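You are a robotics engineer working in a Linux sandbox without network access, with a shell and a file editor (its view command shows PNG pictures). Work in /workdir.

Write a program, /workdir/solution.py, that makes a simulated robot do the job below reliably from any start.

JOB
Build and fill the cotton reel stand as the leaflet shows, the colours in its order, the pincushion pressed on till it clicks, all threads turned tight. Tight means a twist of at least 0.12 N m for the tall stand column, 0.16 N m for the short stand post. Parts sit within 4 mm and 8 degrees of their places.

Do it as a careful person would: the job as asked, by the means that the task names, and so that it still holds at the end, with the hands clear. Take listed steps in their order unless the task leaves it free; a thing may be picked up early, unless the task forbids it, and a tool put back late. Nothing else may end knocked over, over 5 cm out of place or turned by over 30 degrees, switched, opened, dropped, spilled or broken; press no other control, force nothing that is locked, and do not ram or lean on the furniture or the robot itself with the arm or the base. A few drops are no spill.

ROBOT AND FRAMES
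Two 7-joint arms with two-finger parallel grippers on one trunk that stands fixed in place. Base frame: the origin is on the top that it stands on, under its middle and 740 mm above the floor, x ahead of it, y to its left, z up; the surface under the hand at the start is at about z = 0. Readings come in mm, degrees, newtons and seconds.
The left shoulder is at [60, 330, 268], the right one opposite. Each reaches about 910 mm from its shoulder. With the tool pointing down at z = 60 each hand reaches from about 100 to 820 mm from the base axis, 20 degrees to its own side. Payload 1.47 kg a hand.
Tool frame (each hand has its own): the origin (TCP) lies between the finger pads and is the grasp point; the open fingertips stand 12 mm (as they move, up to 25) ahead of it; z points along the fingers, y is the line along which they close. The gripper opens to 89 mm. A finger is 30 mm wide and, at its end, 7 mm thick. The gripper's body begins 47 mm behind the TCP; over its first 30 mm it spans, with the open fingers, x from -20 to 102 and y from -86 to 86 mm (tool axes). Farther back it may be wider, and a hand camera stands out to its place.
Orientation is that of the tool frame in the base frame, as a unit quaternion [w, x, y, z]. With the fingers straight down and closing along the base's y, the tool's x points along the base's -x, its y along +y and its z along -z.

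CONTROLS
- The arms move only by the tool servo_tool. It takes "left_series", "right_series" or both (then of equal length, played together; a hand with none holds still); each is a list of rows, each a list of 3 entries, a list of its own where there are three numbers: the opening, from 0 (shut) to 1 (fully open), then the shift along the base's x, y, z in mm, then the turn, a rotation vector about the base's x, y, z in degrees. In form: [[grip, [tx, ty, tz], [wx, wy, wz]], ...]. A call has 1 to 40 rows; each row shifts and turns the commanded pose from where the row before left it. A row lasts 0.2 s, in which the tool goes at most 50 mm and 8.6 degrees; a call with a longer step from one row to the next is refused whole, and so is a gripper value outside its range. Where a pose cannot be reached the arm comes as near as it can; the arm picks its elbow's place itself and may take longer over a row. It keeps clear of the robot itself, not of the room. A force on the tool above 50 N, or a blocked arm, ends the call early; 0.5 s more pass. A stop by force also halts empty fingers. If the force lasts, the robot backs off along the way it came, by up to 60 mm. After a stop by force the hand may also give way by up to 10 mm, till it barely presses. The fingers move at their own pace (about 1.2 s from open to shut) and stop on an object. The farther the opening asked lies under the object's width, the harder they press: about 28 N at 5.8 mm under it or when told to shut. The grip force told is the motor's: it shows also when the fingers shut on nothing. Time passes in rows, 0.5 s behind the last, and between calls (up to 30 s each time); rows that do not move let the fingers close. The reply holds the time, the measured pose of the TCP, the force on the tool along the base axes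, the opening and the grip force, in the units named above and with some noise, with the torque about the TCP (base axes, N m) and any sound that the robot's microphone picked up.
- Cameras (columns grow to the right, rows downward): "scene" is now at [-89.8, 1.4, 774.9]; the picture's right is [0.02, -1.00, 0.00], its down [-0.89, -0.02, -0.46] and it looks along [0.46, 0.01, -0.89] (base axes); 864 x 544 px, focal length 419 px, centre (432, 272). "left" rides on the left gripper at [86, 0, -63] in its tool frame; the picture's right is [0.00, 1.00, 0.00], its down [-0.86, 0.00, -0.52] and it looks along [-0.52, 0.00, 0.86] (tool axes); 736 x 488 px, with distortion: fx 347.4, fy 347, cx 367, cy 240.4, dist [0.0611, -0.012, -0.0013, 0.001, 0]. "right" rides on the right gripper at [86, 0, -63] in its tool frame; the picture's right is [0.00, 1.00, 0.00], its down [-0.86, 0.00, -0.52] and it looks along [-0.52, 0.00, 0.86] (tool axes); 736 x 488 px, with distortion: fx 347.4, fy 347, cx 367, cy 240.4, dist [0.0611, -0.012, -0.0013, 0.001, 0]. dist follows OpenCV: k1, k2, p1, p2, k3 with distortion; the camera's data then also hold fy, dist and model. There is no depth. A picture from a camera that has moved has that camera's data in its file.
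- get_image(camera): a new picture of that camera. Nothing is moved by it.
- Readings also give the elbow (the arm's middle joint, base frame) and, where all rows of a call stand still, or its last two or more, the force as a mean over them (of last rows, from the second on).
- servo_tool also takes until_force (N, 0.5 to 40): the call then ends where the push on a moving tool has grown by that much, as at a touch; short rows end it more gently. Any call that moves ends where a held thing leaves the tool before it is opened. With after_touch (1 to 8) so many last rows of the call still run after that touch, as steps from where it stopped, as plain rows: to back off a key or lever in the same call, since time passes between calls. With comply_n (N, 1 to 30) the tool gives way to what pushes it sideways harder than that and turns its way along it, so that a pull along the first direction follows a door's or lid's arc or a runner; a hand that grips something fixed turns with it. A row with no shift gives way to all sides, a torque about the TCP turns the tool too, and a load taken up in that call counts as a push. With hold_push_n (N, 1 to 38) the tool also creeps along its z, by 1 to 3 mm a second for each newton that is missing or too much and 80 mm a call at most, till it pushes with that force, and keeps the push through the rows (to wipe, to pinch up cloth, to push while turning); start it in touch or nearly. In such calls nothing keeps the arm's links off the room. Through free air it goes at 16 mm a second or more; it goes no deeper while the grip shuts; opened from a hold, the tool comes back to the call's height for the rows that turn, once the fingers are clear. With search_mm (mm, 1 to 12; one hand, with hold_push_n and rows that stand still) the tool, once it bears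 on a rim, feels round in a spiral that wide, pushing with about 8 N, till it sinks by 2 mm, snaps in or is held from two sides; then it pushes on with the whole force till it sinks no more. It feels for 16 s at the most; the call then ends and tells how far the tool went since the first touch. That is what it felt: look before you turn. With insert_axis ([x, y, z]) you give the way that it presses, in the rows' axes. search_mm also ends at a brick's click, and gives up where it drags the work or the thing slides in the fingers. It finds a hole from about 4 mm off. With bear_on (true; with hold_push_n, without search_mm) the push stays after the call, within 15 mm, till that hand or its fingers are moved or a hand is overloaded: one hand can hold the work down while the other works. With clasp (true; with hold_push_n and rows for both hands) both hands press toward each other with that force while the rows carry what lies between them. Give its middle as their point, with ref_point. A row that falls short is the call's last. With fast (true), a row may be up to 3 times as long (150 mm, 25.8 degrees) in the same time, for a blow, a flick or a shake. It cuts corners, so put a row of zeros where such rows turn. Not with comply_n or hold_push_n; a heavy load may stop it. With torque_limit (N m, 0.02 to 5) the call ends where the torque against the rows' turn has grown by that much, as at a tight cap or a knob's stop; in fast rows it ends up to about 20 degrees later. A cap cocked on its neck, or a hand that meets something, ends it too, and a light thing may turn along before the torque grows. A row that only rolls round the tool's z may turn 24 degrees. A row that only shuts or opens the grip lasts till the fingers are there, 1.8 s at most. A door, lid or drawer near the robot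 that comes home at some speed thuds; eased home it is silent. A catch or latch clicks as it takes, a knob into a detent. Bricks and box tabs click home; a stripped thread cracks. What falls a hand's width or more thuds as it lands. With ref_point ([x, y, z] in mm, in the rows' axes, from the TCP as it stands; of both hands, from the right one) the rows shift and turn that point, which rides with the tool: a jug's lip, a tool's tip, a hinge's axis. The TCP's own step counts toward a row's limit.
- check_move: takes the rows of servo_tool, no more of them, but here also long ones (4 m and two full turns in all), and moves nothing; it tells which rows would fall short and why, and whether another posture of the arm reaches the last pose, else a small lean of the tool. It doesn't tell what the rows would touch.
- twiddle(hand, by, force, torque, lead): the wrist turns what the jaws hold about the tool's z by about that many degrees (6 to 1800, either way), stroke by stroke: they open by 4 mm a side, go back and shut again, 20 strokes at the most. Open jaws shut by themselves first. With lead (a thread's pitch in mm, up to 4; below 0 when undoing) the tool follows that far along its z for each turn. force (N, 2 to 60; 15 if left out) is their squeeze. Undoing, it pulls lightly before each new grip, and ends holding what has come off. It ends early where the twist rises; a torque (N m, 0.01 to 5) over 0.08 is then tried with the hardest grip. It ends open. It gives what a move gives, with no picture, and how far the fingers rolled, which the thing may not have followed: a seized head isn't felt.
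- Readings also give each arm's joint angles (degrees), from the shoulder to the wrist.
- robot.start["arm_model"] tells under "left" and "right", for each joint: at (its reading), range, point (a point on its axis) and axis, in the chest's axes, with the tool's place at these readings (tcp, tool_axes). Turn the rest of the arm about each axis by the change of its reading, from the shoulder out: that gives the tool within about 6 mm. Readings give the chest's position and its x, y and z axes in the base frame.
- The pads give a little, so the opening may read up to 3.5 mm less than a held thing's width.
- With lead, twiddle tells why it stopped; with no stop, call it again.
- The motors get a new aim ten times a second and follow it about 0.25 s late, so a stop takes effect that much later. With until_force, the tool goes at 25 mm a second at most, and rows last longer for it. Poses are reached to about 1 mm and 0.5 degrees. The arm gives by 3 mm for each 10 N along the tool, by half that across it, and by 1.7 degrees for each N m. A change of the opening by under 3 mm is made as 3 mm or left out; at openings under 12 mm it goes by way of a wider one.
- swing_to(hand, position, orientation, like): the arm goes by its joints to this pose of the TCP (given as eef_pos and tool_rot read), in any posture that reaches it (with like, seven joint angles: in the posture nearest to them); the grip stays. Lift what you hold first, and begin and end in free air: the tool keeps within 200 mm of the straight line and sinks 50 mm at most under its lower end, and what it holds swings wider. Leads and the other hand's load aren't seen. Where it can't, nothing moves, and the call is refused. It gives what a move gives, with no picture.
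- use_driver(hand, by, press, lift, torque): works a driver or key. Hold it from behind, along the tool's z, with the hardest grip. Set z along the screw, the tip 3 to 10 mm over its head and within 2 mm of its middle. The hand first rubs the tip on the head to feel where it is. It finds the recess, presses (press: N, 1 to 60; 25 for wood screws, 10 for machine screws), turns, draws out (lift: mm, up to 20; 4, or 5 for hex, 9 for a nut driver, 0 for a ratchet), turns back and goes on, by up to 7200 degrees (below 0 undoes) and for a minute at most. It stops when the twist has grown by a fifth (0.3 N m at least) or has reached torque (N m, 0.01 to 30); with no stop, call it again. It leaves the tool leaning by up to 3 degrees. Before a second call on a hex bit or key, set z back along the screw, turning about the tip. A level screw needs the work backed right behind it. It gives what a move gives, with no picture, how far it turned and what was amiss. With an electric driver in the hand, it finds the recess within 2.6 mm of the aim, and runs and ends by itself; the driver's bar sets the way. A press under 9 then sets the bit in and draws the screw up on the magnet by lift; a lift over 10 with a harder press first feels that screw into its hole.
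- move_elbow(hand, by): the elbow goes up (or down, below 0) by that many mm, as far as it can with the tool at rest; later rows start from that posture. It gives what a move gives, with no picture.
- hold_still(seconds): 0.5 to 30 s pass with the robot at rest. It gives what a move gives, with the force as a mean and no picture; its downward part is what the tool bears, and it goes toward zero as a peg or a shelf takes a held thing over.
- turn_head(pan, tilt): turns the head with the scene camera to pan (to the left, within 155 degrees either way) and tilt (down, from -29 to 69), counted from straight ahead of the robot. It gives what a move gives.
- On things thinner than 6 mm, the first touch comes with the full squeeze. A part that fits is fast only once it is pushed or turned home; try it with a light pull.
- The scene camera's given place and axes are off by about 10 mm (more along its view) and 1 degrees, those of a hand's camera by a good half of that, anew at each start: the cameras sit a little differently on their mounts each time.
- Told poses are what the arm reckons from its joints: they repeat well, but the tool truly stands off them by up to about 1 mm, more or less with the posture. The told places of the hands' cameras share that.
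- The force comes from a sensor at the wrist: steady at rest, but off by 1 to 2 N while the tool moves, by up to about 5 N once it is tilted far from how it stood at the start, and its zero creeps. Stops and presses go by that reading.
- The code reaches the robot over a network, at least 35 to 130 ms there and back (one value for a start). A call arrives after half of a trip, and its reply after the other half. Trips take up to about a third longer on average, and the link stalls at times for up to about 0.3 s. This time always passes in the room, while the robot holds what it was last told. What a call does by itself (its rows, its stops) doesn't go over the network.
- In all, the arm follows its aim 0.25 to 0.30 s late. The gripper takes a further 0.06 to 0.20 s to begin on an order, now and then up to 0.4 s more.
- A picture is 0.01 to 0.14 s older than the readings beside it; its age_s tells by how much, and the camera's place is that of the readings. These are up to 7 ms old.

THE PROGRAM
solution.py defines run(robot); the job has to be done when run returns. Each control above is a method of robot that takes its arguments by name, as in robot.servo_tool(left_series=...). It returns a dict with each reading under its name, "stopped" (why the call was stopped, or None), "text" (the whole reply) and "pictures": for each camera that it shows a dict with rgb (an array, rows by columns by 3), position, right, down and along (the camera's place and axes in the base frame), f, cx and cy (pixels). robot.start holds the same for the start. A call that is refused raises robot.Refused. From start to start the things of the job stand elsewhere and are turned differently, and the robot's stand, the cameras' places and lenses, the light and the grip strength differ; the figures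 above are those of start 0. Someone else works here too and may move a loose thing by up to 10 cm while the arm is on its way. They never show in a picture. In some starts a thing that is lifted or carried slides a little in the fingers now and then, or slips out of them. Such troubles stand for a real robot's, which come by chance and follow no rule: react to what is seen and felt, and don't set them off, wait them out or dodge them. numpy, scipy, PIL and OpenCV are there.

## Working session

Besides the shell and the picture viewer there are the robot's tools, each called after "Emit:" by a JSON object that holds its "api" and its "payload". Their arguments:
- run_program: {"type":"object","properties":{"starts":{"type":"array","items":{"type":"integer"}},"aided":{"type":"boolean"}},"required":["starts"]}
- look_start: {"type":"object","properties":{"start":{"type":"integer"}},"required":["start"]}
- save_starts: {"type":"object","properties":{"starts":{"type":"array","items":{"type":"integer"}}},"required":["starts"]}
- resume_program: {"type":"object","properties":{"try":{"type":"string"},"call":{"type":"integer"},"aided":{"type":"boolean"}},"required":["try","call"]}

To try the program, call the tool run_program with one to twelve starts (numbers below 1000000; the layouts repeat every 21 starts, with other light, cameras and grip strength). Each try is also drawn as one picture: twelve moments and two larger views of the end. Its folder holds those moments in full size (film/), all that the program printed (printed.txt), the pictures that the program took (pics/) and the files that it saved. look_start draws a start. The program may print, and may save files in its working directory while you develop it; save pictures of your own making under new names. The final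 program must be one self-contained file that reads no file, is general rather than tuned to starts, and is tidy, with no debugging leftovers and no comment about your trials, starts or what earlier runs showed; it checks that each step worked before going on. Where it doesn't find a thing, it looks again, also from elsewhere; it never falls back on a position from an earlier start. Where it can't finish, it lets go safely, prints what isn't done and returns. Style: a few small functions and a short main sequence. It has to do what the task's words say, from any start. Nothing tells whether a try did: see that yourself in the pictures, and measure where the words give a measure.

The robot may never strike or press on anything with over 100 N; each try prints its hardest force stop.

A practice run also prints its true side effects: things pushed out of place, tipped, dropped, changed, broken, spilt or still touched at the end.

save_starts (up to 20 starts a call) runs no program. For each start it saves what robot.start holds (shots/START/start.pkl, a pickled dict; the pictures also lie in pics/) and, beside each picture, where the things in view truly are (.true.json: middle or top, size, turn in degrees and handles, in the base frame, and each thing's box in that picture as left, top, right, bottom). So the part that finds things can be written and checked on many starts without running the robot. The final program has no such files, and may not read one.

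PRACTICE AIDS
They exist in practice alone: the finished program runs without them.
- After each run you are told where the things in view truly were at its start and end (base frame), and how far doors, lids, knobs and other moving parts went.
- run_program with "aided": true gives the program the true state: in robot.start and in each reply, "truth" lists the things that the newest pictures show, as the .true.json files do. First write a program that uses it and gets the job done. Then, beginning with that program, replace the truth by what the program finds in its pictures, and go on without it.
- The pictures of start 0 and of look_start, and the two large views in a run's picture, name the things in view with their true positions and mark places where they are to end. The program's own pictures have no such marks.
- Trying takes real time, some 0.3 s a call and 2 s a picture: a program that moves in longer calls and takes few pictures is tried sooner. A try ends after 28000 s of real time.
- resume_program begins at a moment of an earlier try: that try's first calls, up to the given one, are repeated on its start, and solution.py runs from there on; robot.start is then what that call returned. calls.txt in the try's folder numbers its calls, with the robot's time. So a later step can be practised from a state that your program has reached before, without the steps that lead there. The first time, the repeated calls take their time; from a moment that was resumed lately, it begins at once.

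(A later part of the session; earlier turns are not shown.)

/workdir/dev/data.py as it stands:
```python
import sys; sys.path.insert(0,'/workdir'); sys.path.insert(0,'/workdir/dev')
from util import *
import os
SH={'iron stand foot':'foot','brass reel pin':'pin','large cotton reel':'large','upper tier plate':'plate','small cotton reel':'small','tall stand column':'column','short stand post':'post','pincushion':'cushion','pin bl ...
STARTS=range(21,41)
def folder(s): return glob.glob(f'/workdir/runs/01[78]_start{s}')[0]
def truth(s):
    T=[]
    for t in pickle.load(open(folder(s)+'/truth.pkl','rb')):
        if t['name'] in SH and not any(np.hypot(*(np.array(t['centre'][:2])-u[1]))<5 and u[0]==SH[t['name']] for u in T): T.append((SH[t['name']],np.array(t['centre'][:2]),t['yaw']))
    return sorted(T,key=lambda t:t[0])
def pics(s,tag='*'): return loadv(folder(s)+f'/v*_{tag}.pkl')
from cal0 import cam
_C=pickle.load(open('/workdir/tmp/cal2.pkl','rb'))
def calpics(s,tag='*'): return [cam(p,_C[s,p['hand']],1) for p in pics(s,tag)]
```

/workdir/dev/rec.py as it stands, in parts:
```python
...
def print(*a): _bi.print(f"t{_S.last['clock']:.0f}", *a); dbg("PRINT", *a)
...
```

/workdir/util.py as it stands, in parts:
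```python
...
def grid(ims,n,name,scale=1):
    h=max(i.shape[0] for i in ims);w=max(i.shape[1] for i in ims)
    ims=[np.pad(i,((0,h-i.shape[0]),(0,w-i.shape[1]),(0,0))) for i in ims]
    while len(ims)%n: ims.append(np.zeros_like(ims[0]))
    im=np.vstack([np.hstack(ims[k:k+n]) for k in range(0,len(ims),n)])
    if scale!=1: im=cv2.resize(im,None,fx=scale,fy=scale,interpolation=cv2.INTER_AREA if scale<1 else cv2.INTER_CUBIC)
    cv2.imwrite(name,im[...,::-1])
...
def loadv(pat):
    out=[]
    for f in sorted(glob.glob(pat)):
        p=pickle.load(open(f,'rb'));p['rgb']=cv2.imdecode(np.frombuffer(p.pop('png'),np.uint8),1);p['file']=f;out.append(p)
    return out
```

```bash
cd /workdir && ls runs | tail -8 && cat dev/sumlog.py && cat util.py && cat dev/tv.py dev/tp.py && ls runs/019_start44 | head -30 && cat runs/019_start44/log.txt | sed -n 1,200p | cut -c1-200 | tail -120
```

```text
018_start37
018_start38
018_start39
018_start40
019_start42
019_start43
019_start44
019_start45
import sys,re,glob
for pat in sys.argv[1:]:
  for f in sorted(glob.glob(f'/workdir/runs/{pat}*/log.txt')):
    out=[];ph='';n=0
    for l in open(f):
        w=l.split()
        if not w: continue
        if w[0] in('FETCH','AIM','INSERT','SCREW','PRESS','CONFIRM','SEARCH','SURVEY') or w[0].isupper() and w[0]!='REFUSED':
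            if ph=='INSERT': out.append(f'x{n}')
            ph=w[0];n=0
            if ph=='AIM': out.append('| '+w[2][0].upper()+':'+''.join(x[:3] for x in w[-2:]))
            if ph=='PRINT': out.append('<<'+' '.join(w[1:])[:70]+'>>')
            if ph=='SEARCH': out.append('SEARCH')
        elif ph=='INSERT' and re.search(r'w [\d.]+ (3|7) ',l): n+=1
        elif 'REFUSED' in l: out.append('REF')
        elif ' check ' in l: out.append('chk')
        elif w[0]=='wall' and w[1]!='start': out.append(f'wall {float(w[1]):.0f} cpu {float(w[3]):.0f}')
        if w[0]=='fit':
            e=float(re.search(r' e(-?[\d.]+)',l)[1]);c=float(re.search(r' c(-?[\d.]+)',l)[1])
            if e<.33 or c<.12: out.append(f'({ph[:3]} {w[1][:4]} e{e} c{c})')
    print(f.split('/')[-2],' '.join(out))
import numpy as np, cv2, pickle, json
def proj(p,X):
    X=np.asarray(X,float); R=np.array([p['right'],p['down'],p['along']])
    c=(X-p['position'])@R.T; x=c[...,0]/c[...,2]; y=c[...,1]/c[...,2]
    k1,k2,p1,p2,k3=p.get('dist',np.zeros(5)); r2=x*x+y*y; k=1+k1*r2+k2*r2*r2
    xd=x*k+2*p1*x*y+p2*(r2+2*x*x); yd=y*k+p1*(r2+2*y*y)+2*p2*x*y
    return np.stack([p['f']*xd+p['cx'],p.get('fy',p['f'])*yd+p['cy']],-1)
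import glob
def load(pat):
    return [dict(pickle.load(open(f,'rb')),file=f) for f in sorted(glob.glob(pat))]
def grid(ims,n,name,scale=1):
    h=max(i.shape[0] for i in ims);w=max(i.shape[1] for i in ims)
    ims=[np.pad(i,((0,h-i.shape[0]),(0,w-i.shape[1]),(0,0))) for i in ims]
    while len(ims)%n: ims.append(np.zeros_like(ims[0]))
    im=np.vstack([np.hstack(ims[k:k+n]) for k in range(0,len(ims),n)])
    if scale!=1: im=cv2.resize(im,None,fx=scale,fy=scale,interpolation=cv2.INTER_AREA if scale<1 else cv2.INTER_CUBIC)
    cv2.imwrite(name,im[...,::-1])
def plane(p,o,u,v,ur,vr,res):
    U,V=np.meshgrid(np.arange(*ur,res),np.arange(vr[1],vr[0],-res))
    X=np.array(o)+U[...,None]*np.array(u)+V[...,None]*np.array(v)
    m=proj(p,X).astype(np.float32)
    return cv2.remap(p['rgb'],m[...,0],m[...,1],cv2.INTER_CUBIC)
def rulers(im,ur,vr,res,step=10):
    im=im.copy();o=im.copy()
    for u in range(int(np.ceil(ur[0]/step))*step,int(ur[1]),step):
        x=int(round((u-ur[0])/res));cv2.line(o,(x,0),(x,im.shape[0]),(0,255,255),1)
    for v in range(int(np.ceil(vr[0]/step))*step,int(vr[1]),step):
        y=int(round((vr[1]-v)/res));cv2.line(o,(0,y),(im.shape[1],y),(0,255,255),1)
    im=cv2.addWeighted(im,.7,o,.3,0)
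    for u in range(int(np.ceil(ur[0]/step))*step,int(ur[1]),step):
        cv2.putText(im,str(u),(int((u-ur[0])/res)+1,10),0,.33,(255,255,0),1)
    for v in range(int(np.ceil(vr[0]/step))*step,int(vr[1]),step):
        cv2.putText(im,str(v),(1,int((vr[1]-v)/res)-1),0,.33,(255,255,0),1)
    return im
def loadv(pat):
    out=[]
    for f in sorted(glob.glob(pat)):
        p=pickle.load(open(f,'rb'));p['rgb']=cv2.imdecode(np.frombuffer(p.pop('png'),np.uint8),1);p['file']=f;out.append(p)
    return out
import sys,time; sys.path.insert(0,'/workdir/dev')
import data
from util import grid
exec(open('/workdir/src/a_shapes.py').read()+open('/workdir/src/b_vision.py').read())
np.set_printoptions(suppress=True,linewidth=220,precision=2)
class FA:
    def __init__(s): s.mount=np.zeros(6);s.eye=np.array([86,0,-63.]);s.axes=np.array([[0,1,0],[-.8557,0,-.5174],[-.5174,0,.8557]]).T
def mk(arm,p):
    arm.p,arm.R,arm.width=p['p'],p['R'],p['w'];v=View(arm,p);v.rgb=p['rgb'];v.file=p['file'];return v
def kit():
    T=[Thing('block',BLOCK,'beech',riders=[Thing('pin',PIN,'brass',63,6.7,p=p) for p in SLOTS]),Thing('plate',PLATE,'walnut',35,26.7),Thing('column',COLUMN,'walnut',80,25.5),Thing('cushion',CUSHION,'crimson',28,42)]
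    T+=[Thing(c,LARGE_REEL,c,44,31.6) for c in ('green','blue','yellow','red')]+[Thing('post',POST,'walnut',52,24.9)]
    return T+[Thing(c,SMALL_REEL,c,34,22.9) for c in ('pink','pink','white','white')]
def show(view,things,others=(),scale=2):
    im=cv2.resize(view.rgb,None,fx=scale,fy=scale,interpolation=cv2.INTER_CUBIC)
    for t in things:
        pts,_=view.outline([t,*t.riders],[o for o in [*things,*others] if o is not t])
        for u in view.pixels(pts): cv2.circle(im,tuple(np.int32(((u+.5)*scale-.5)*16)),12,(0,255,255),-1,cv2.LINE_AA,4)
    return im
def scene(s,verbose=True):
    t0=time.time();A={'left':FA(),'right':FA()};P=data.pics(s);V=[mk(A[p['hand']],p) for p in P];T=data.truth(s);t1=time.time()
    foot,e,c=detect(Thing('foot',FOOT,'iron'),V[:6],[],((60,-450),(480,450)))
    F=[t for t in T if t[0]=='foot'][0]
    err=lambda f:np.r_[f.p[:2]-F[1],wrap(bearing(f.R[:,0])-F[2],90)].round(1)
    line=f'{s} foot {err(foot)} {e:.2f} {c:.2f}'
    for h in ('right','left'):
        f2=calibrate(A[h],[v for v in V if v.arm is A[h]],foot)
        if f2 is None: print(line,'CAL FAIL');return
        foot=f2;line+=f' {err(foot)}'
    for v in V: v.mount(v.arm.mount);v.mask_fingers()
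    if verbose: print(line,f'{t1-t0:.1f}s {time.time()-t1:.1f}s')
    return V,foot,T
if __name__=='__main__':
  for s in map(int,sys.argv[1:]):
    r=scene(s)
    if not r: continue
    V,foot,T=r;known=[foot]+[Thing('base',ARM_BASE,'white',p=np.array([60,y,0.])) for y in (-330,330)];line='   ';t0=time.time()
    for t in kit():
        t,e,c=detect(t,V,known,((-40,foot.p[1]-480),(570,foot.p[1]+480)))
        if not e: line+=f' {t.name} NONE';continue
        known+=[t,*t.riders];n={LARGE_REEL:'large',SMALL_REEL:'small'}.get(t.shape,t.name)
        D=[(np.hypot(*(t.p[:2]-u[1])),u) for u in T if u[0]==n]
        d,u=min(D,key=lambda d:d[0]) if D else (-1,None)
        y=f'/{wrap(bearing(t.R[:,0])-u[2],90):.0f}d' if u and n in('block','plate') else ''
        line+=f" {t.name[:3]} {'!!' if d>3 else ''}{d:.1f}{y}({e*100:.0f},{c*100:.0f})"
    print(line,f'{time.time()-t0:.0f}s')
import sys,time,pickle; sys.path.insert(0,'/workdir/dev')
import data
exec(open('/workdir/tmp/clean.py').read())
np.set_printoptions(suppress=True,linewidth=220,precision=1)
class FR: start=pickle.load(open('/workdir/shots/0/start.pkl','rb'))
import json,glob
def layout(s):
    T=[t for t in pickle.load(open(data.folder(s)+'/truth.pkl','rb'))]
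    for f in glob.glob(f'/workdir/shots/{s-21}/pics/*.true.json'):
        j=json.load(open(f));T+=j if isinstance(j,list) else [v for v in j.values() if isinstance(v,list) and v and isinstance(v[0],dict)][0]
    out=[]
    for t in T:
        if t['name'] in data.SH and not any(np.hypot(*(np.array(t['centre'][:2])-u[1]))<5 and u[0]==data.SH[t['name']] for u in out): out.append((data.SH[t['name']],np.array(t['centre'][:2]),t['yaw']))
    return out
N={FOOT:'foot',COLUMN:'column',PLATE:'plate',POST:'post',CUSHION:'cushion',LARGE_REEL:'large',SMALL_REEL:'small',BLOCK:'block'}
def setup(s):
    job=Job(FR);T=layout(s)
    P=np.array([u[1] for u in T if u[0]=='pin'])
    if len(P)==4: d=np.linalg.svd(P-P.mean(0))[2][0];T.append(('block',P.mean(0),bearing(d)))
    for t in [job.foot,job.block]+[st.part for st in job.steps if st.part.shape is not PIN]:
        u=[u for u in T if u[0]==N[t.shape]]
        if not u: print('   missing',t.name);t.move(np.array([300,900.,0]),np.eye(3));job.found.append(t);continue
        T=[v for v in T if v is not u[0]];t.move(np.array([*u[0][1],0.]),turn(wrap(u[0][2],t.shape.period or 1)*Z));job.found.append(t)
        job.far=max(job.far,t.p[0]+t.shape.radius+20)
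    return job
if __name__=='__main__':
  for s in map(int,sys.argv[1:]):
    job=setup(s);line=f'{s} {job.foot.p[:2]}';t0=time.time()
    for st in job.steps:
        goal=job.goal(st);G=job.grips(st.part,goal)
        if not G: line+=f' [NONE {st.part.name[:9]} {st.part.p[:2]}]'
        else:
            arm,f,pitch=G[0];p,R=grip_pose(st.part,f,pitch)
            c=awkwardness(arm,p,R,st.part,st.part.width+14,job.others(st.part),job.far);pl=job.placings(arm,st.part,goal,p,R)
            line+=f' {st.part.name.split()[-1][:3]}{arm.hand[0].upper()}{"/%d"%pitch if pitch else ""}:{c:.0f}+{pl[0][0]:.0f}'
        if st.part in job.block.riders: job.block.riders.remove(st.part)
        else: job.found.remove(st.part)
        st.part.move(goal.p,goal.R);job.foot.riders.append(st.part)
    print(line,f'{time.time()-t0:.0f}s')
calls.txt
film
film.png
log.txt
pics
printed.txt
solution.py
v0007_l.pkl
v0010_l.pkl
v0013_l.pkl
v0018_r.pkl
v0021_r.pkl
v0024_r.pkl
v0028_r.pkl
v0031_r.pkl
v0034_r.pkl
v0037_r.pkl
v0040_r.pkl
v0043_r.pkl
v0046_r.pkl
v0054_l.pkl
v0057_l.pkl
v0060_l.pkl
v0063_l.pkl
v0066_l.pkl
v0069_l.pkl
v0072_l.pkl
v0077_l.pkl
v0088_l.pkl
v0152_l.pkl
   #84 t136 swing l [231.9 291.7 299.6] f [ 0.1  0.3 -0.3] tz 0.01 w 25.6    [ 12 -63   0 149   0  94  -3]
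   #86 t138 servo l [231.2 290.3 162.5] f [ 0.   0.2 -0.2] tz 0.01 w 25.6    
   #88 image left
   fit tall stand column 2+0 d [ 1.6 -0.2  0. ] [0. 0. 0.] e0.36 c0.39 true-est [-1.  -0.3 -5.6] tilt 1
   fit foot 2+1 d [-0.2  0.2  0. ] [0. 0. 0.] e0.71 c0.68 true-est [ 0.1 -1.1  6. ] tilt 0 dyaw -0.3
INSERT t139 left tall stand column
   #89 t140 servo l [230.3 290.8 123.7] f [-0.4  0.1 -0.6] tz 0.00 w 25.6    
   #90 t141 servo l [230.5 291.1 116.6] f [ 0.1  0.  -0.4] tz 0.01 w 25.6    
   #91 t142 servo l [231.1 291.  110.5] f [0.5 0.1 0.6] tz 0.02 w 25.6 7 stopped in row 5 (left hand): touch   
   #92 t143 servo l [229.8 290.5 115.2] f [-0.7  0.2 -0.5] tz 0.01 w 25.6    
   #93 t144 servo l [229.3 291.5 116.4] f [ 0.  -0.4 -0.2] tz 0.01 w 25.6    
   #94 t147 servo l [229.  291.3 110.4] f [-0.4 -0.3  0.5] tz 0.01 w 25.6 7 stopped in row 6 (left hand): touch   
   #95 t148 servo l [229.  291.  115.4] f [ 0.   0.1 -0.5] tz 0.01 w 25.6    
   #96 t149 servo l [229.9 291.  115.3] f [-2.6  0.6 -1. ] tz 0.01 w 25.6    
   #97 t150 servo l [230.1 290.7 109.9] f [-3.6  0.4 -1.8] tz 0.03 w 25.6 7 stopped in row 5 (left hand): touch   
   #98 t151 servo l [231.5 290.7 115.7] f [-2.1  0.4 -1.3] tz 0.02 w 25.6    
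   #99 t152 servo l [231.7 290.8 117.1] f [1.3 0.2 2. ] tz 0.01 w 25.6    
   #100 t154 servo l [229.6 290.7 110.2] f [-0.2  0.3  0.5] tz 0.01 w 25.6 7 stopped in row 7 (left hand): touch   
   #101 t155 servo l [229.5 290.3 115.1] f [-0.7 -0.6 -0.7] tz 0.01 w 25.6    
   #102 t156 servo l [229.2 291.4 115.5] f [-1.9 -3.4 -0.8] tz 0.01 w 25.6    
   #103 t157 servo l [228.7 290.6 109.9] f [-3.6 -2.5 -1.2] tz 0.04 w 25.6 7 stopped in row 6 (left hand): touch   
   #104 t158 servo l [230.8 293.  115.6] f [-2.4 -1.6 -1.5] tz 0.01 w 25.6    
   #105 t159 servo l [231.6 290.7 117.1] f [-0.2  0.7  2.3] tz 0.02 w 25.6    
   #106 t160 servo l [231.4 289.9 116.9] f [0.  0.2 0.7] tz 0.01 w 25.6 7 stopped in row 3 (left hand): touch   
   #107 t161 servo l [231.2 290.  122.1] f [ 0.1  0.  -0.5] tz 0.02 w 25.6    
   #108 t162 servo l [230.5 291.6 116. ] f [-0.3  0.2  0.1] tz 0.02 w 25.6    
   #109 t164 servo l [229.8 292.7 110. ] f [-3.4  3.  -0.5] tz 0.01 w 25.6 7 stopped in row 5 (left hand): touch   
   #110 t164 servo l [230.5 291.8 114.6] f [-1.   0.6 -0.5] tz 0.02 w 25.6    
   #111 t165 servo l [229.1 290.3 117.2] f [-0.1  0.1 -0.3] tz 0.01 w 25.6    
   #112 t166 servo l [229.2 290.3 116.9] f [-0.3  0.   0.8] tz 0.01 w 25.6 7 stopped in row 4 (left hand): touch   
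   #113 t167 servo l [228.9 289.4 122.1] f [ 0.3  0.  -0.6] tz 0.01 w 25.6    
   #114 t168 servo l [228.3 292.6 116.4] f [ 0.2 -0.2 -0.1] tz 0.02 w 25.6    
   #115 t170 servo l [229.1 292.7 110.1] f [0.6 0.1 0.4] tz 0.02 w 25.6 7 stopped in row 5 (left hand): touch   
   #116 t171 servo l [227.6 292.3 113.6] f [-4.2 -0.5  0.2] tz 0.01 w 25.6    
   #117 t172 servo l [233.2 289.9 117.5] f [ 0.1  0.2 -0.5] tz 0.00 w 25.6    
   #118 t173 servo l [233.  289.9 116.8] f [-0.3  0.1  0.8] tz 0.01 w 25.6 7 stopped in row 4 (left hand): touch   
   #119 t174 servo l [233.  289.8 121.5] f [ 0.   0.2 -0.5] tz 0.02 w 25.6    
   #120 t175 servo l [231.6 291.6 116.8] f [0.  0.1 0.3] tz 0.01 w 25.6    
   #121 t176 servo l [231.8 291.6 116.8] f [-0.3 -0.1  0.5] tz 0.02 w 25.6 7 stopped in row 3 (left hand): touch   
   #122 t177 servo l [231.9 291.2 121.8] f [ 0.2  0.  -0.6] tz 0.02 w 25.6    
   #123 t178 servo l [227.7 290.9 115.3] f [ 0.1  0.  -0.3] tz 0.02 w 25.6    
   #124 t180 servo l [226.7 292.1 110. ] f [0.2 0.6 0.5] tz 0.01 w 25.6 7 stopped in row 5 (left hand): touch   
   #125 t180 servo l [227.5 292.2 115. ] f [-1.4 -1.1 -0.2] tz 0.02 w 25.6    
   #126 t182 servo l [231.5 290.7 114.9] f [-3.3  0.1 -1.3] tz 0.03 w 25.6    
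   #127 t183 servo l [233.8 289.9 111.1] f [-0.7  0.4  0.3] tz 0.01 w 25.6 7 stopped in row 6 (left hand): touch   
   #128 t184 servo l [233.3 290.1 116.1] f [ 0.   0.1 -0.4] tz 0.02 w 25.6    
   #129 t185 servo l [230.1 288.1 116.9] f [1.5 0.4 2.2] tz 0.01 w 25.6    
   #130 t186 servo l [230.  288.1 116.9] f [-0.1  0.4  1.8] tz 0.03 w 25.6 7 stopped in row 3 (left hand): touch   
   #131 t187 servo l [229.9 288.1 122.2] f [ 0.2 -0.2 -0.4] tz 0.01 w 25.6    
   #132 t188 servo l [231.  292.5 117.1] f [-0.7  0.4  3.3] tz 0.02 w 25.6    
   #133 t189 servo l [231.4 292.6 117.1] f [ 0.7 -0.3  0.8] tz 0.03 w 25.6 7 stopped in row 3 (left hand): touch   
   #134 t190 servo l [230.9 292.7 122.1] f [ 0.  -0.2 -0.4] tz 0.03 w 25.6    
   #135 t191 servo l [229.5 290.1 117.1] f [0.  0.7 3. ] tz 0.02 w 25.6    
   #136 t192 servo l [229.6 290.4 117.2] f [-0.2  0.1  0.7] tz 0.01 w 25.6 7 stopped in row 3 (left hand): touch   
   #137 t193 servo l [229.2 289.3 122.3] f [ 0.   0.1 -0.3] tz 0.00 w 25.6    
   #138 t194 servo l [230.1 294.2 117.3] f [ 0.2 -0.8  3.1] tz 0.01 w 25.6    
   #139 t196 servo l [230.4 294.3 117.3] f [-0.1  0.   1.4] tz 0.02 w 25.6 7 stopped in row 3 (left hand): touch   
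   #140 t196 servo l [229.1 293.9 122.3] f [ 0.1  0.  -0.4] tz 0.02 w 25.6    
   #141 t198 servo l [232.  289.5 117. ] f [-0.2  0.7  2.5] tz 0.02 w 25.6    
   #142 t199 servo l [232.3 289.7 117. ] f [-0.2  0.1  1.2] tz 0.02 w 25.6 7 stopped in row 3 (left hand): touch   
   #143 t200 servo l [231.4 289.3 121.7] f [ 0.   0.1 -0.3] tz 0.01 w 25.6    
   #144 t201 servo l [232.6 293.1 116.9] f [0.2 0.  2.5] tz 0.02 w 25.6    
   #145 t202 servo l [232.9 293.2 116.9] f [ 0.  -0.2  1.2] tz 0.03 w 25.6 7 stopped in row 3 (left hand): touch   
   #146 t203 servo l [232.9 293.2 122. ] f [ 0.   0.2 -0.4] tz 0.01 w 25.6    
PRINT the tall stand column does not go in
AIM t203 left tall stand column
   #147 t204 servo l [232.4 292.3 299.8] f [-0.3  0.2 -0.2] tz 0.01 w 25.6    
   #148 t206 swing l [230.1 291.4 300.2] f [ 0.   0.2 -0.4] tz 0.01 w 25.6    [ 12 -63   0 149   0  94  -3]
   #150 t208 servo l [229.7 292.1 161.5] f [ 0.   0.  -0.3] tz 0.03 w 25.6    
   #152 image left
   fit tall stand column 2+0 d [-1.8  0.6 -0. ] [0. 0. 0.] e0.25 c0.33 true-est [-0.1 -0.3 -5. ] tilt 8
   fit foot 2+1 d [-5.9  1.7  0. ] [0.  0.  0.9] e0.71 c0.69 true-est [-0.1 -0.9  6. ] tilt 0 dyaw -0.1
INSERT t209 left tall stand column
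   #153 t210 servo l [225.9 292.  124.1] f [-0.1  0.1 -0.4] tz 0.01 w 25.6    
   #154 t211 servo l [225.7 293.  117.8] f [-0.4 -0.5  3.7] tz 0.01 w 25.6    
   #155 t212 servo l [226.9 292.6 117.7] f [0.2 0.2 0.6] tz 0.01 w 25.6 7 stopped in row 3 (left hand): touch   
   #156 t214 servo l [225.1 292.7 122.1] f [ 0.   0.3 -0.3] tz 0.02 w 25.6    
   #157 t214 servo l [225.8 292.5 117.9] f [-0.6  0.   2.9] tz 0.02 w 25.6    
   #158 t216 servo l [226.3 293.  117.8] f [0.5 0.2 0.4] tz 0.03 w 25.6 7 stopped in row 3 (left hand): touch   
   #159 t217 servo l [225.4 293.3 122.7] f [-0.1  0.  -0.6] tz 0.02 w 25.6    
   #160 t218 servo l [228.4 292.2 117.5] f [-0.5  0.5  3.5] tz 0.02 w 25.6    
   #161 t219 servo l [228.3 292.7 117.6] f [ 0.  -0.1  0.7] tz 0.01 w 25.6 7 stopped in row 4 (left hand): touch   
   #162 t220 servo l [227.6 292.6 122.4] f [-0.1  0.  -0.4] tz 0.01 w 25.6    
   #163 t221 servo l [226.6 292.1 117.8] f [-0.2  0.3  3.7] tz 0.02 w 25.6    
   #164 t222 servo l [226.8 292.1 117.8] f [-0.1  0.2  0.7] tz 0.02 w 25.6 7 stopped in row 4 (left hand): touch   
   #165 t223 servo l [225.9 291.7 122.7] f [-0.3 -0.1 -0.5] tz 0.01 w 25.6    
   #166 t224 servo l [226.8 293.5 117.7] f [-0.3 -1.   3.3] tz 0.02 w 25.6    
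   #167 t225 servo l [227.2 293.7 117.7] f [0.  0.1 0.7] tz 0.02 w 25.6 7 stopped in row 4 (left hand): touch   
   #168 t226 servo l [225.9 293.5 122.5] f [-0.1  0.1 -0.4] tz 0.03 w 25.6    
   #169 t227 servo l [227.5 291.5 117.6] f [-0.3  0.3  2.4] tz 0.02 w 25.6    
   #170 t229 servo l [227.8 291.4 117.6] f [-0.1 -0.1  1.4] tz 0.02 w 25.6 7 stopped in row 3 (left hand): touch   
   #171 t230 servo l [227.3 291.5 122.5] f [ 0.   0.1 -0.6] tz 0.01 w 25.6    
   #172 t230 servo l [227.9 292.9 117.4] f [-0.8 -0.8  4. ] tz 0.02 w 25.6    
   #173 t232 servo l [228.  292.7 117.4] f [-0.1 -0.2  0.6] tz 0.02 w 25.6 7 stopped in row 4 (left hand): touch   
   #174 t233 servo l [227.2 293.1 122.7] f [-0.1  0.  -0.5] tz 0.01 w 25.6    
   #175 t234 servo l [226.  292.3 117.8] f [-0.2  0.6  3.3] tz 0.02 w 25.6    
   #176 t235 servo l [226.2 292.1 117.8] f [ 0.1  0.  -0.1] tz 0.02 w 25.6 7 stopped in row 3 (left hand): touch   
   #177 t236 servo l [225.3 292.  122.8] f [-0.1  0.1 -0.4] tz 0.02 w 25.6    
   #178 t237 servo l [224.9 293.6 117.9] f [-0.5  0.4  3.3] tz 0.03 w 25.6    
   #179 t238 servo l [225.3 293.9 117.9] f [0.5 0.3 0.6] tz 0.03 w 25.6 7 stopped in row 3 (left hand): touch   
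   #180 t239 servo l [224.1 293.8 122.9] f [ 0.   0.  -0.5] tz 0.02 w 25.6    
   #181 t240 servo l [228.2 290.9 117.5] f [-0.6  0.4  2.9] tz 0.03 w 25.6    
   #182 t242 servo l [228.6 290.6 117.5] f [ 0.8 -0.2  0.8] tz 0.02 w 25.6 7 stopped in row 4 (left hand): touch   
   #183 t242 servo l [228.1 291.2 122.6] f [ 0.2  0.2 -0.7] tz 0.02 w 25.6    
   #184 t243 servo l [229.3 292.7 117.2] f [-0.5 -1.2  4.1] tz 0.02 w 25.6    
   #185 t245 servo l [229.  292.6 117.4] f [-0.1 -0.1  1.8] tz 0.02 w 25.6 7 stopped in row 4 (left hand): touch   
   #186 t246 servo l [228.5 292.5 122.7] f [-0.1 -0.1 -0.7] tz 0.02 w 25.6    
   #187 t247 servo l [225.2 293.1 117.8] f [0.6 0.6 4.4] tz 0.03 w 25.6    
   #188 t248 servo l [225.5 293.2 117.9] f [0.1 0.2 0.4] tz 0.02 w 25.6 7 stopped in row 3 (left hand): touch   
   #189 t249 servo l [223.5 292.6 122.9] f [-0.1  0.3 -0.5] tz 0.02 w 25.6    
   #190 t250 servo l [229.5 292.5 117.5] f [-0.6  0.1  3. ] tz 0.02 w 25.6    
   #191 t251 servo l [229.9 292.4 117.5] f [-0.1 -0.1  0.9] tz 0.01 w 25.6 7 stopped in row 4 (left hand): touch   
   #192 t252 servo l [229.3 292.2 122.3] f [ 0.1 -0.1 -0.5] tz 0.02 w 25.6    
   #193 t253 servo l [226.9 290.7 117.7] f [0.2 0.5 2.7] tz 0.02 w 25.6    
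   #194 t255 servo l [226.1 290.6 117.8] f [0.4 0.3 0.9] tz 0.02 w 25.6 7 stopped in row 4 (left hand): touch   
   #195 t256 servo l [225.3 290.7 122.4] f [-0.2  0.1 -0.4] tz 0.02 w 25.6    
   #196 t256 servo l [227.4 295.  118.2] f [-0.2 -1.1  2.8] tz 0.03 w 25.6    
   #197 t258 servo l [228.1 295.  117.8] f [-0.1 -0.1  1.1] tz 0.03 w 25.6 7 stopped in row 3 (left hand): touch   
   #198 t259 servo l [227.  294.8 122.7] f [-0.2  0.1 -0.4] tz 0.03 w 25.6    
   #199 t260 servo l [225.1 291.3 118. ] f [0.  1.3 3.6] tz 0.03 w 25.6    
```

View /workdir/start0/pics/000_scene.png

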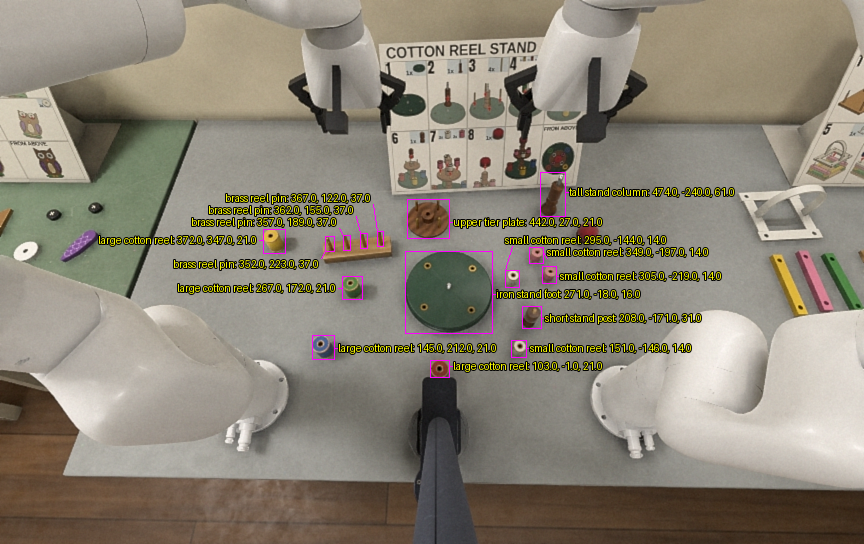

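```bash
cd /workdir && sed -n 60,82p runs/019_start44/log.txt | cut -c1-220; grep -n -A12 "^FETCH.*column" runs/019_start42/log.txt | cut -c1-200; grep -A8 "^AIM.*column" runs/019_start4[235]/log.txt | cut -c1-200; python3 - <<'E'
from util import *
P=loadv('runs/019_start44/v0088*')+loadv('runs/019_start44/v0152*')
for s in (42,43):
    P+=[p for p in loadv(f'runs/019_start{s}/v00[89]*') if p['load']][:1]
grid([p['rgb'] for p in P],2,'tmp/a.png')
for p in P: print(p['file'],p['p'],[t for t in p['truth'] if t['name'].startswith('tall')])
E
```

```text
   detect short stand post [427.7 -71.2   0. ] e0.51 c0.60 true-est [-0.7 -1.8  0.5] tilt 0
   detect large green reel [ 87.5 548.2   0. ] e0.64 c0.80 true-est [ 0.5 -0.2  0. ] tilt 0
   detect large blue reel [308.5 103.7   0. ] e0.54 c0.75 true-est [-0.5 -1.7  0. ] tilt 0
   detect large yellow reel [497.2 312.5   0. ] e0.60 c0.88 true-est [ 0.8 -1.5  0. ] tilt 0
   detect large red reel [174.4 559.1   0. ] e0.67 c0.87 true-est [ 0.6 -0.1  0. ] tilt 0
   detect small white reel [454.9 189.    0. ] e0.50 c0.80 true-est [ 0.1 -2.   0. ] tilt 0
   detect small pink reel [168.9 123.5   0. ] e0.56 c0.88 true-est [ 0.1 -1.5  0. ] tilt 0
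   detect small white reel [392.5 139.1   0. ] e0.50 c0.79 true-est [ 0.5 -2.1  0. ] tilt 0
   detect small pink reel [341.8 161.7   0. ] e0.55 c0.86 true-est [ 0.2 -1.7  0. ] tilt 0
FETCH t104 tall stand column tall stand column
   #73 t121 swing l [ 77.4 104.  300.3] f [-0.1  0.1  0.1] tz 0.01 w 88.8    [ 83 -51   2 145   1  86   9]
   #75 t123 servo l [ 77.1 104.5 164.9] f [0. 0. 0.] tz 0.02 w 39.7    
   #77 image left
   fit tall stand column 2+0 d [-0.6  0.   0. ] [0. 0. 0.] e0.39 c0.52 true-est [ 0.3 -0.9  0. ] tilt 0
   #78 t125 servo l [ 77.1 104.  154.2] f [-0.1  0.2  0. ] tz 0.02 w 39.7    
   #79 t128 servo l [ 77.  103.6  87.7] f [ 0.4 -0.1  0.1] tz 0.01 w 39.7 5    
   #80 t130 servo l [ 76.8 104.1  79.9] f [0.  0.2 0.2] tz 0.01 w 39.7 5    
   #81 t131 servo l [ 76.8 104.2  80. ] f [0.1 0.5 0.5] tz 0.00 w 25.6    
   #82 t132 servo l [ 76.8 103.7 110.7] f [ 0.1  0.1 -0.3] tz 0.01 w 25.6    
AIM t132 left tall stand column
   #83 t134 servo l [ 76.8 104.1 299.3] f [ 0.2  0.2 -0.4] tz 0.01 w 25.6    
   #84 t136 swing l [231.9 291.7 299.6] f [ 0.1  0.3 -0.3] tz 0.01 w 25.6    [ 12 -63   0 149   0  94  -3]
   #86 t138 servo l [231.2 290.3 162.5] f [ 0.   0.2 -0.2] tz 0.01 w 25.6    
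68:FETCH t92 tall stand column tall stand column
69-   #72 t110 swing l [460.5 325.1 299.8] f [-0.4  0.3 -0.1] tz 0.00 w 88.8    [  2 -15  -1 121   0  74   0]
70-   #73 t112 swing l [277.9 664.9 300.4] f [-0.2  0.7 -0.2] tz 0.00 w 88.8    [-55 -15  -2 121  -1  75   0]
71-   #74 t115 swing l [-129.   737.8  329.8] f [-0.4  0.5  0. ] tz 0.00 w 88.8    [-116   -6    1  106    0   79    0]
72-   #75 t118 swing r [ 309.8 -643.3  300.5] f [ 0.1  0.1 -0.1] tz 0.00 w 88.8    [-50 -15  -2 121  -1  74 -47]
73-   #76 t120 swing r [ 474.3 -238.8  300.1] f [ 0.   0.  -0.3] tz 0.00 w 88.8    [ 16 -11  -3 116  -1  74 -47]
74-   #78 t122 servo r [ 476.9 -238.9  164.7] f [-0.3 -0.1 -0.1] tz 0.01 w 39.2    
75-   #80 image right
76-   fit tall stand column 2+0 d [ 0.5 -0.   0. ] [0. 0. 0.] e0.42 c0.57 true-est [-1.7 -1.   0. ] tilt 0
77-   #81 t124 servo r [ 474.6 -239.   154.2] f [-0.1  0.   0. ] tz 0.01 w 39.2    
78-   #82 t128 servo r [ 476.2 -238.9   88.3] f [ 0.1 -0.3  0.1] tz 0.01 w 39.2 5    
79-   #83 t129 servo r [ 476.  -238.7   80.2] f [-0.1 -0.3 -0.4] tz 0.00 w 39.2 5    
80-   #84 t130 servo r [ 476.1 -238.9   80.2] f [ 0.  -0.2  0. ] tz 0.01 w 25.6    
runs/019_start42/log.txt:AIM t132 right tall stand column
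runs/019_start42/log.txt-   #86 t133 servo r [ 475.8 -239.   299.7] f [-0.1 -0.2 -1. ] tz 0.01 w 25.6    
runs/019_start42/log.txt-   #87 t135 swing r [270.7 -17.  300.4] f [ 0.3 -0.1 -0.8] tz 0.01 w 25.6    [ 56 -20   0 125   0  75  -1]
runs/019_start42/log.txt-   #89 t137 servo r [271.  -17.4 162. ] f [ 0.  -0.1 -0.8] tz 0.01 w 25.6    
runs/019_start42/log.txt-   #91 image right
runs/019_start42/log.txt-   fit tall stand column 2+0 d [-0.  -0.1  0. ] [0. 0. 0.] e0.48 c0.40 true-est [-0.7 -1.2 -0. ] tilt 0
runs/019_start42/log.txt-   fit foot 2+1 d [0.4 0.2 0. ] [0.  0.  0.1] e0.65 c0.53 true-est [-0.2 -0.7  6. ] tilt 0 dyaw -0.1
runs/019_start42/log.txt-INSERT t138 right tall stand column
runs/019_start42/log.txt-   #92 t139 servo r [271.8 -17.  123.6] f [ 0.   0.  -0.6] tz 0.00 w 25.6    
--
runs/019_start43/log.txt:AIM t133 right tall stand column
runs/019_start43/log.txt-   #87 t135 servo r [ 405.8 -257.5  300.5] f [ 0.3  0.1 -0.1] tz 0.00 w 25.6    
runs/019_start43/log.txt-   #88 t136 swing r [271.1  -3.9 300.1] f [-0.2 -0.4 -0.1] tz 0.00 w 25.6    [ 55 -17   1 123   0  75   2]
runs/019_start43/log.txt-   #90 t139 servo r [272.6  -2.4 162.3] f [0.2 0.2 0. ] tz -0.01 w 25.6    
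runs/019_start43/log.txt-   #92 image right
runs/019_start43/log.txt-   fit tall stand column 2+0 d [ 0.9  1.8 -0. ] [0. 0. 0.] e0.41 c0.41 true-est [-0.7 -0.8 -0.1] tilt 0
runs/019_start43/log.txt-   fit foot 2+1 d [0.4 0.3 0. ] [0.  0.  0.2] e0.64 c0.66 true-est [-0.3  0.4  6. ] tilt 0 dyaw -0.0
runs/019_start43/log.txt-INSERT t140 right tall stand column
runs/019_start43/log.txt-   #93 t141 servo r [270.7  -4.8 123.8] f [0.3 0.3 0.1] tz -0.01 w 25.6    
--
runs/019_start45/log.txt:AIM t135 right tall stand column
runs/019_start45/log.txt-   #87 t137 servo r [ 274.6 -374.2  299.4] f [ 0.  0. -1.] tz 0.00 w 25.6    
runs/019_start45/log.txt-   #88 t139 swing r [ 277.7 -119.9  300.1] f [ 0.1 -0.2 -0.8] tz 0.00 w 25.6    [ 42 -35   1 136   0  79  -1]
runs/019_start45/log.txt-   #90 t140 servo r [ 277.9 -120.4  162.4] f [ 0.3  0.1 -0.7] tz 0.01 w 25.6    
runs/019_start45/log.txt-   #92 image right
runs/019_start45/log.txt-   fit tall stand column 2+0 d [-0.2 -0.2 -0. ] [0. 0. 0.] e0.51 c0.37 true-est [ 0.5 -0.4  0.1] tilt 0
runs/019_start45/log.txt-   fit foot 2+1 d [-0.5 -0.8  0. ] [0.  0.  0.1] e0.70 c0.62 true-est [0.6 1.1 6. ] tilt 0 dyaw -0.0
runs/019_start45/log.txt-INSERT t142 right tall stand column
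runs/019_start45/log.txt-   #93 t143 servo r [ 277.8 -121.3  123.6] f [ 0.  -0.3 -0.8] tz 0.02 w 25.6    
runs/019_start44/v0088_l.pkl [231.1 290.4 162.6] [{'name': 'tall stand column', 'centre': [232.0, 290.0, 138.0], 'size': [36.0, 34.0, 122.0], 'yaw': -27.0, 'tilt': 1, 'foot_top_z': [77.0, 200.0]}]
runs/019_start44/v0152_l.pkl [230. 292. 162.] [{'name': 'tall stand column', 'centre': [230.0, 292.0, 138.0], 'size': [36.0, 34.0, 122.0], 'yaw': -27.0, 'tilt': 8, 'foot_top_z': [75.0, 201.0]}]
runs/019_start42/v0091_r.pkl [270.8 -17.3 162.2] [{'name': 'tall stand column', 'centre': [270.0, -19.0, 143.0], 'size': [36.0, 34.0, 122.0], 'yaw': -86.0, 'tilt': 0, 'foot_top_z': [82.0, 204.0]}]
runs/019_start43/v0092_r.pkl [272.6  -2.7 162.1] [{'name': 'tall stand column', 'centre': [273.0, -2.0, 143.0], 'size': [36.0, 34.0, 122.0], 'yaw': 161.0, 'tilt': 0, 'foot_top_z': [82.0, 204.0]}]
```

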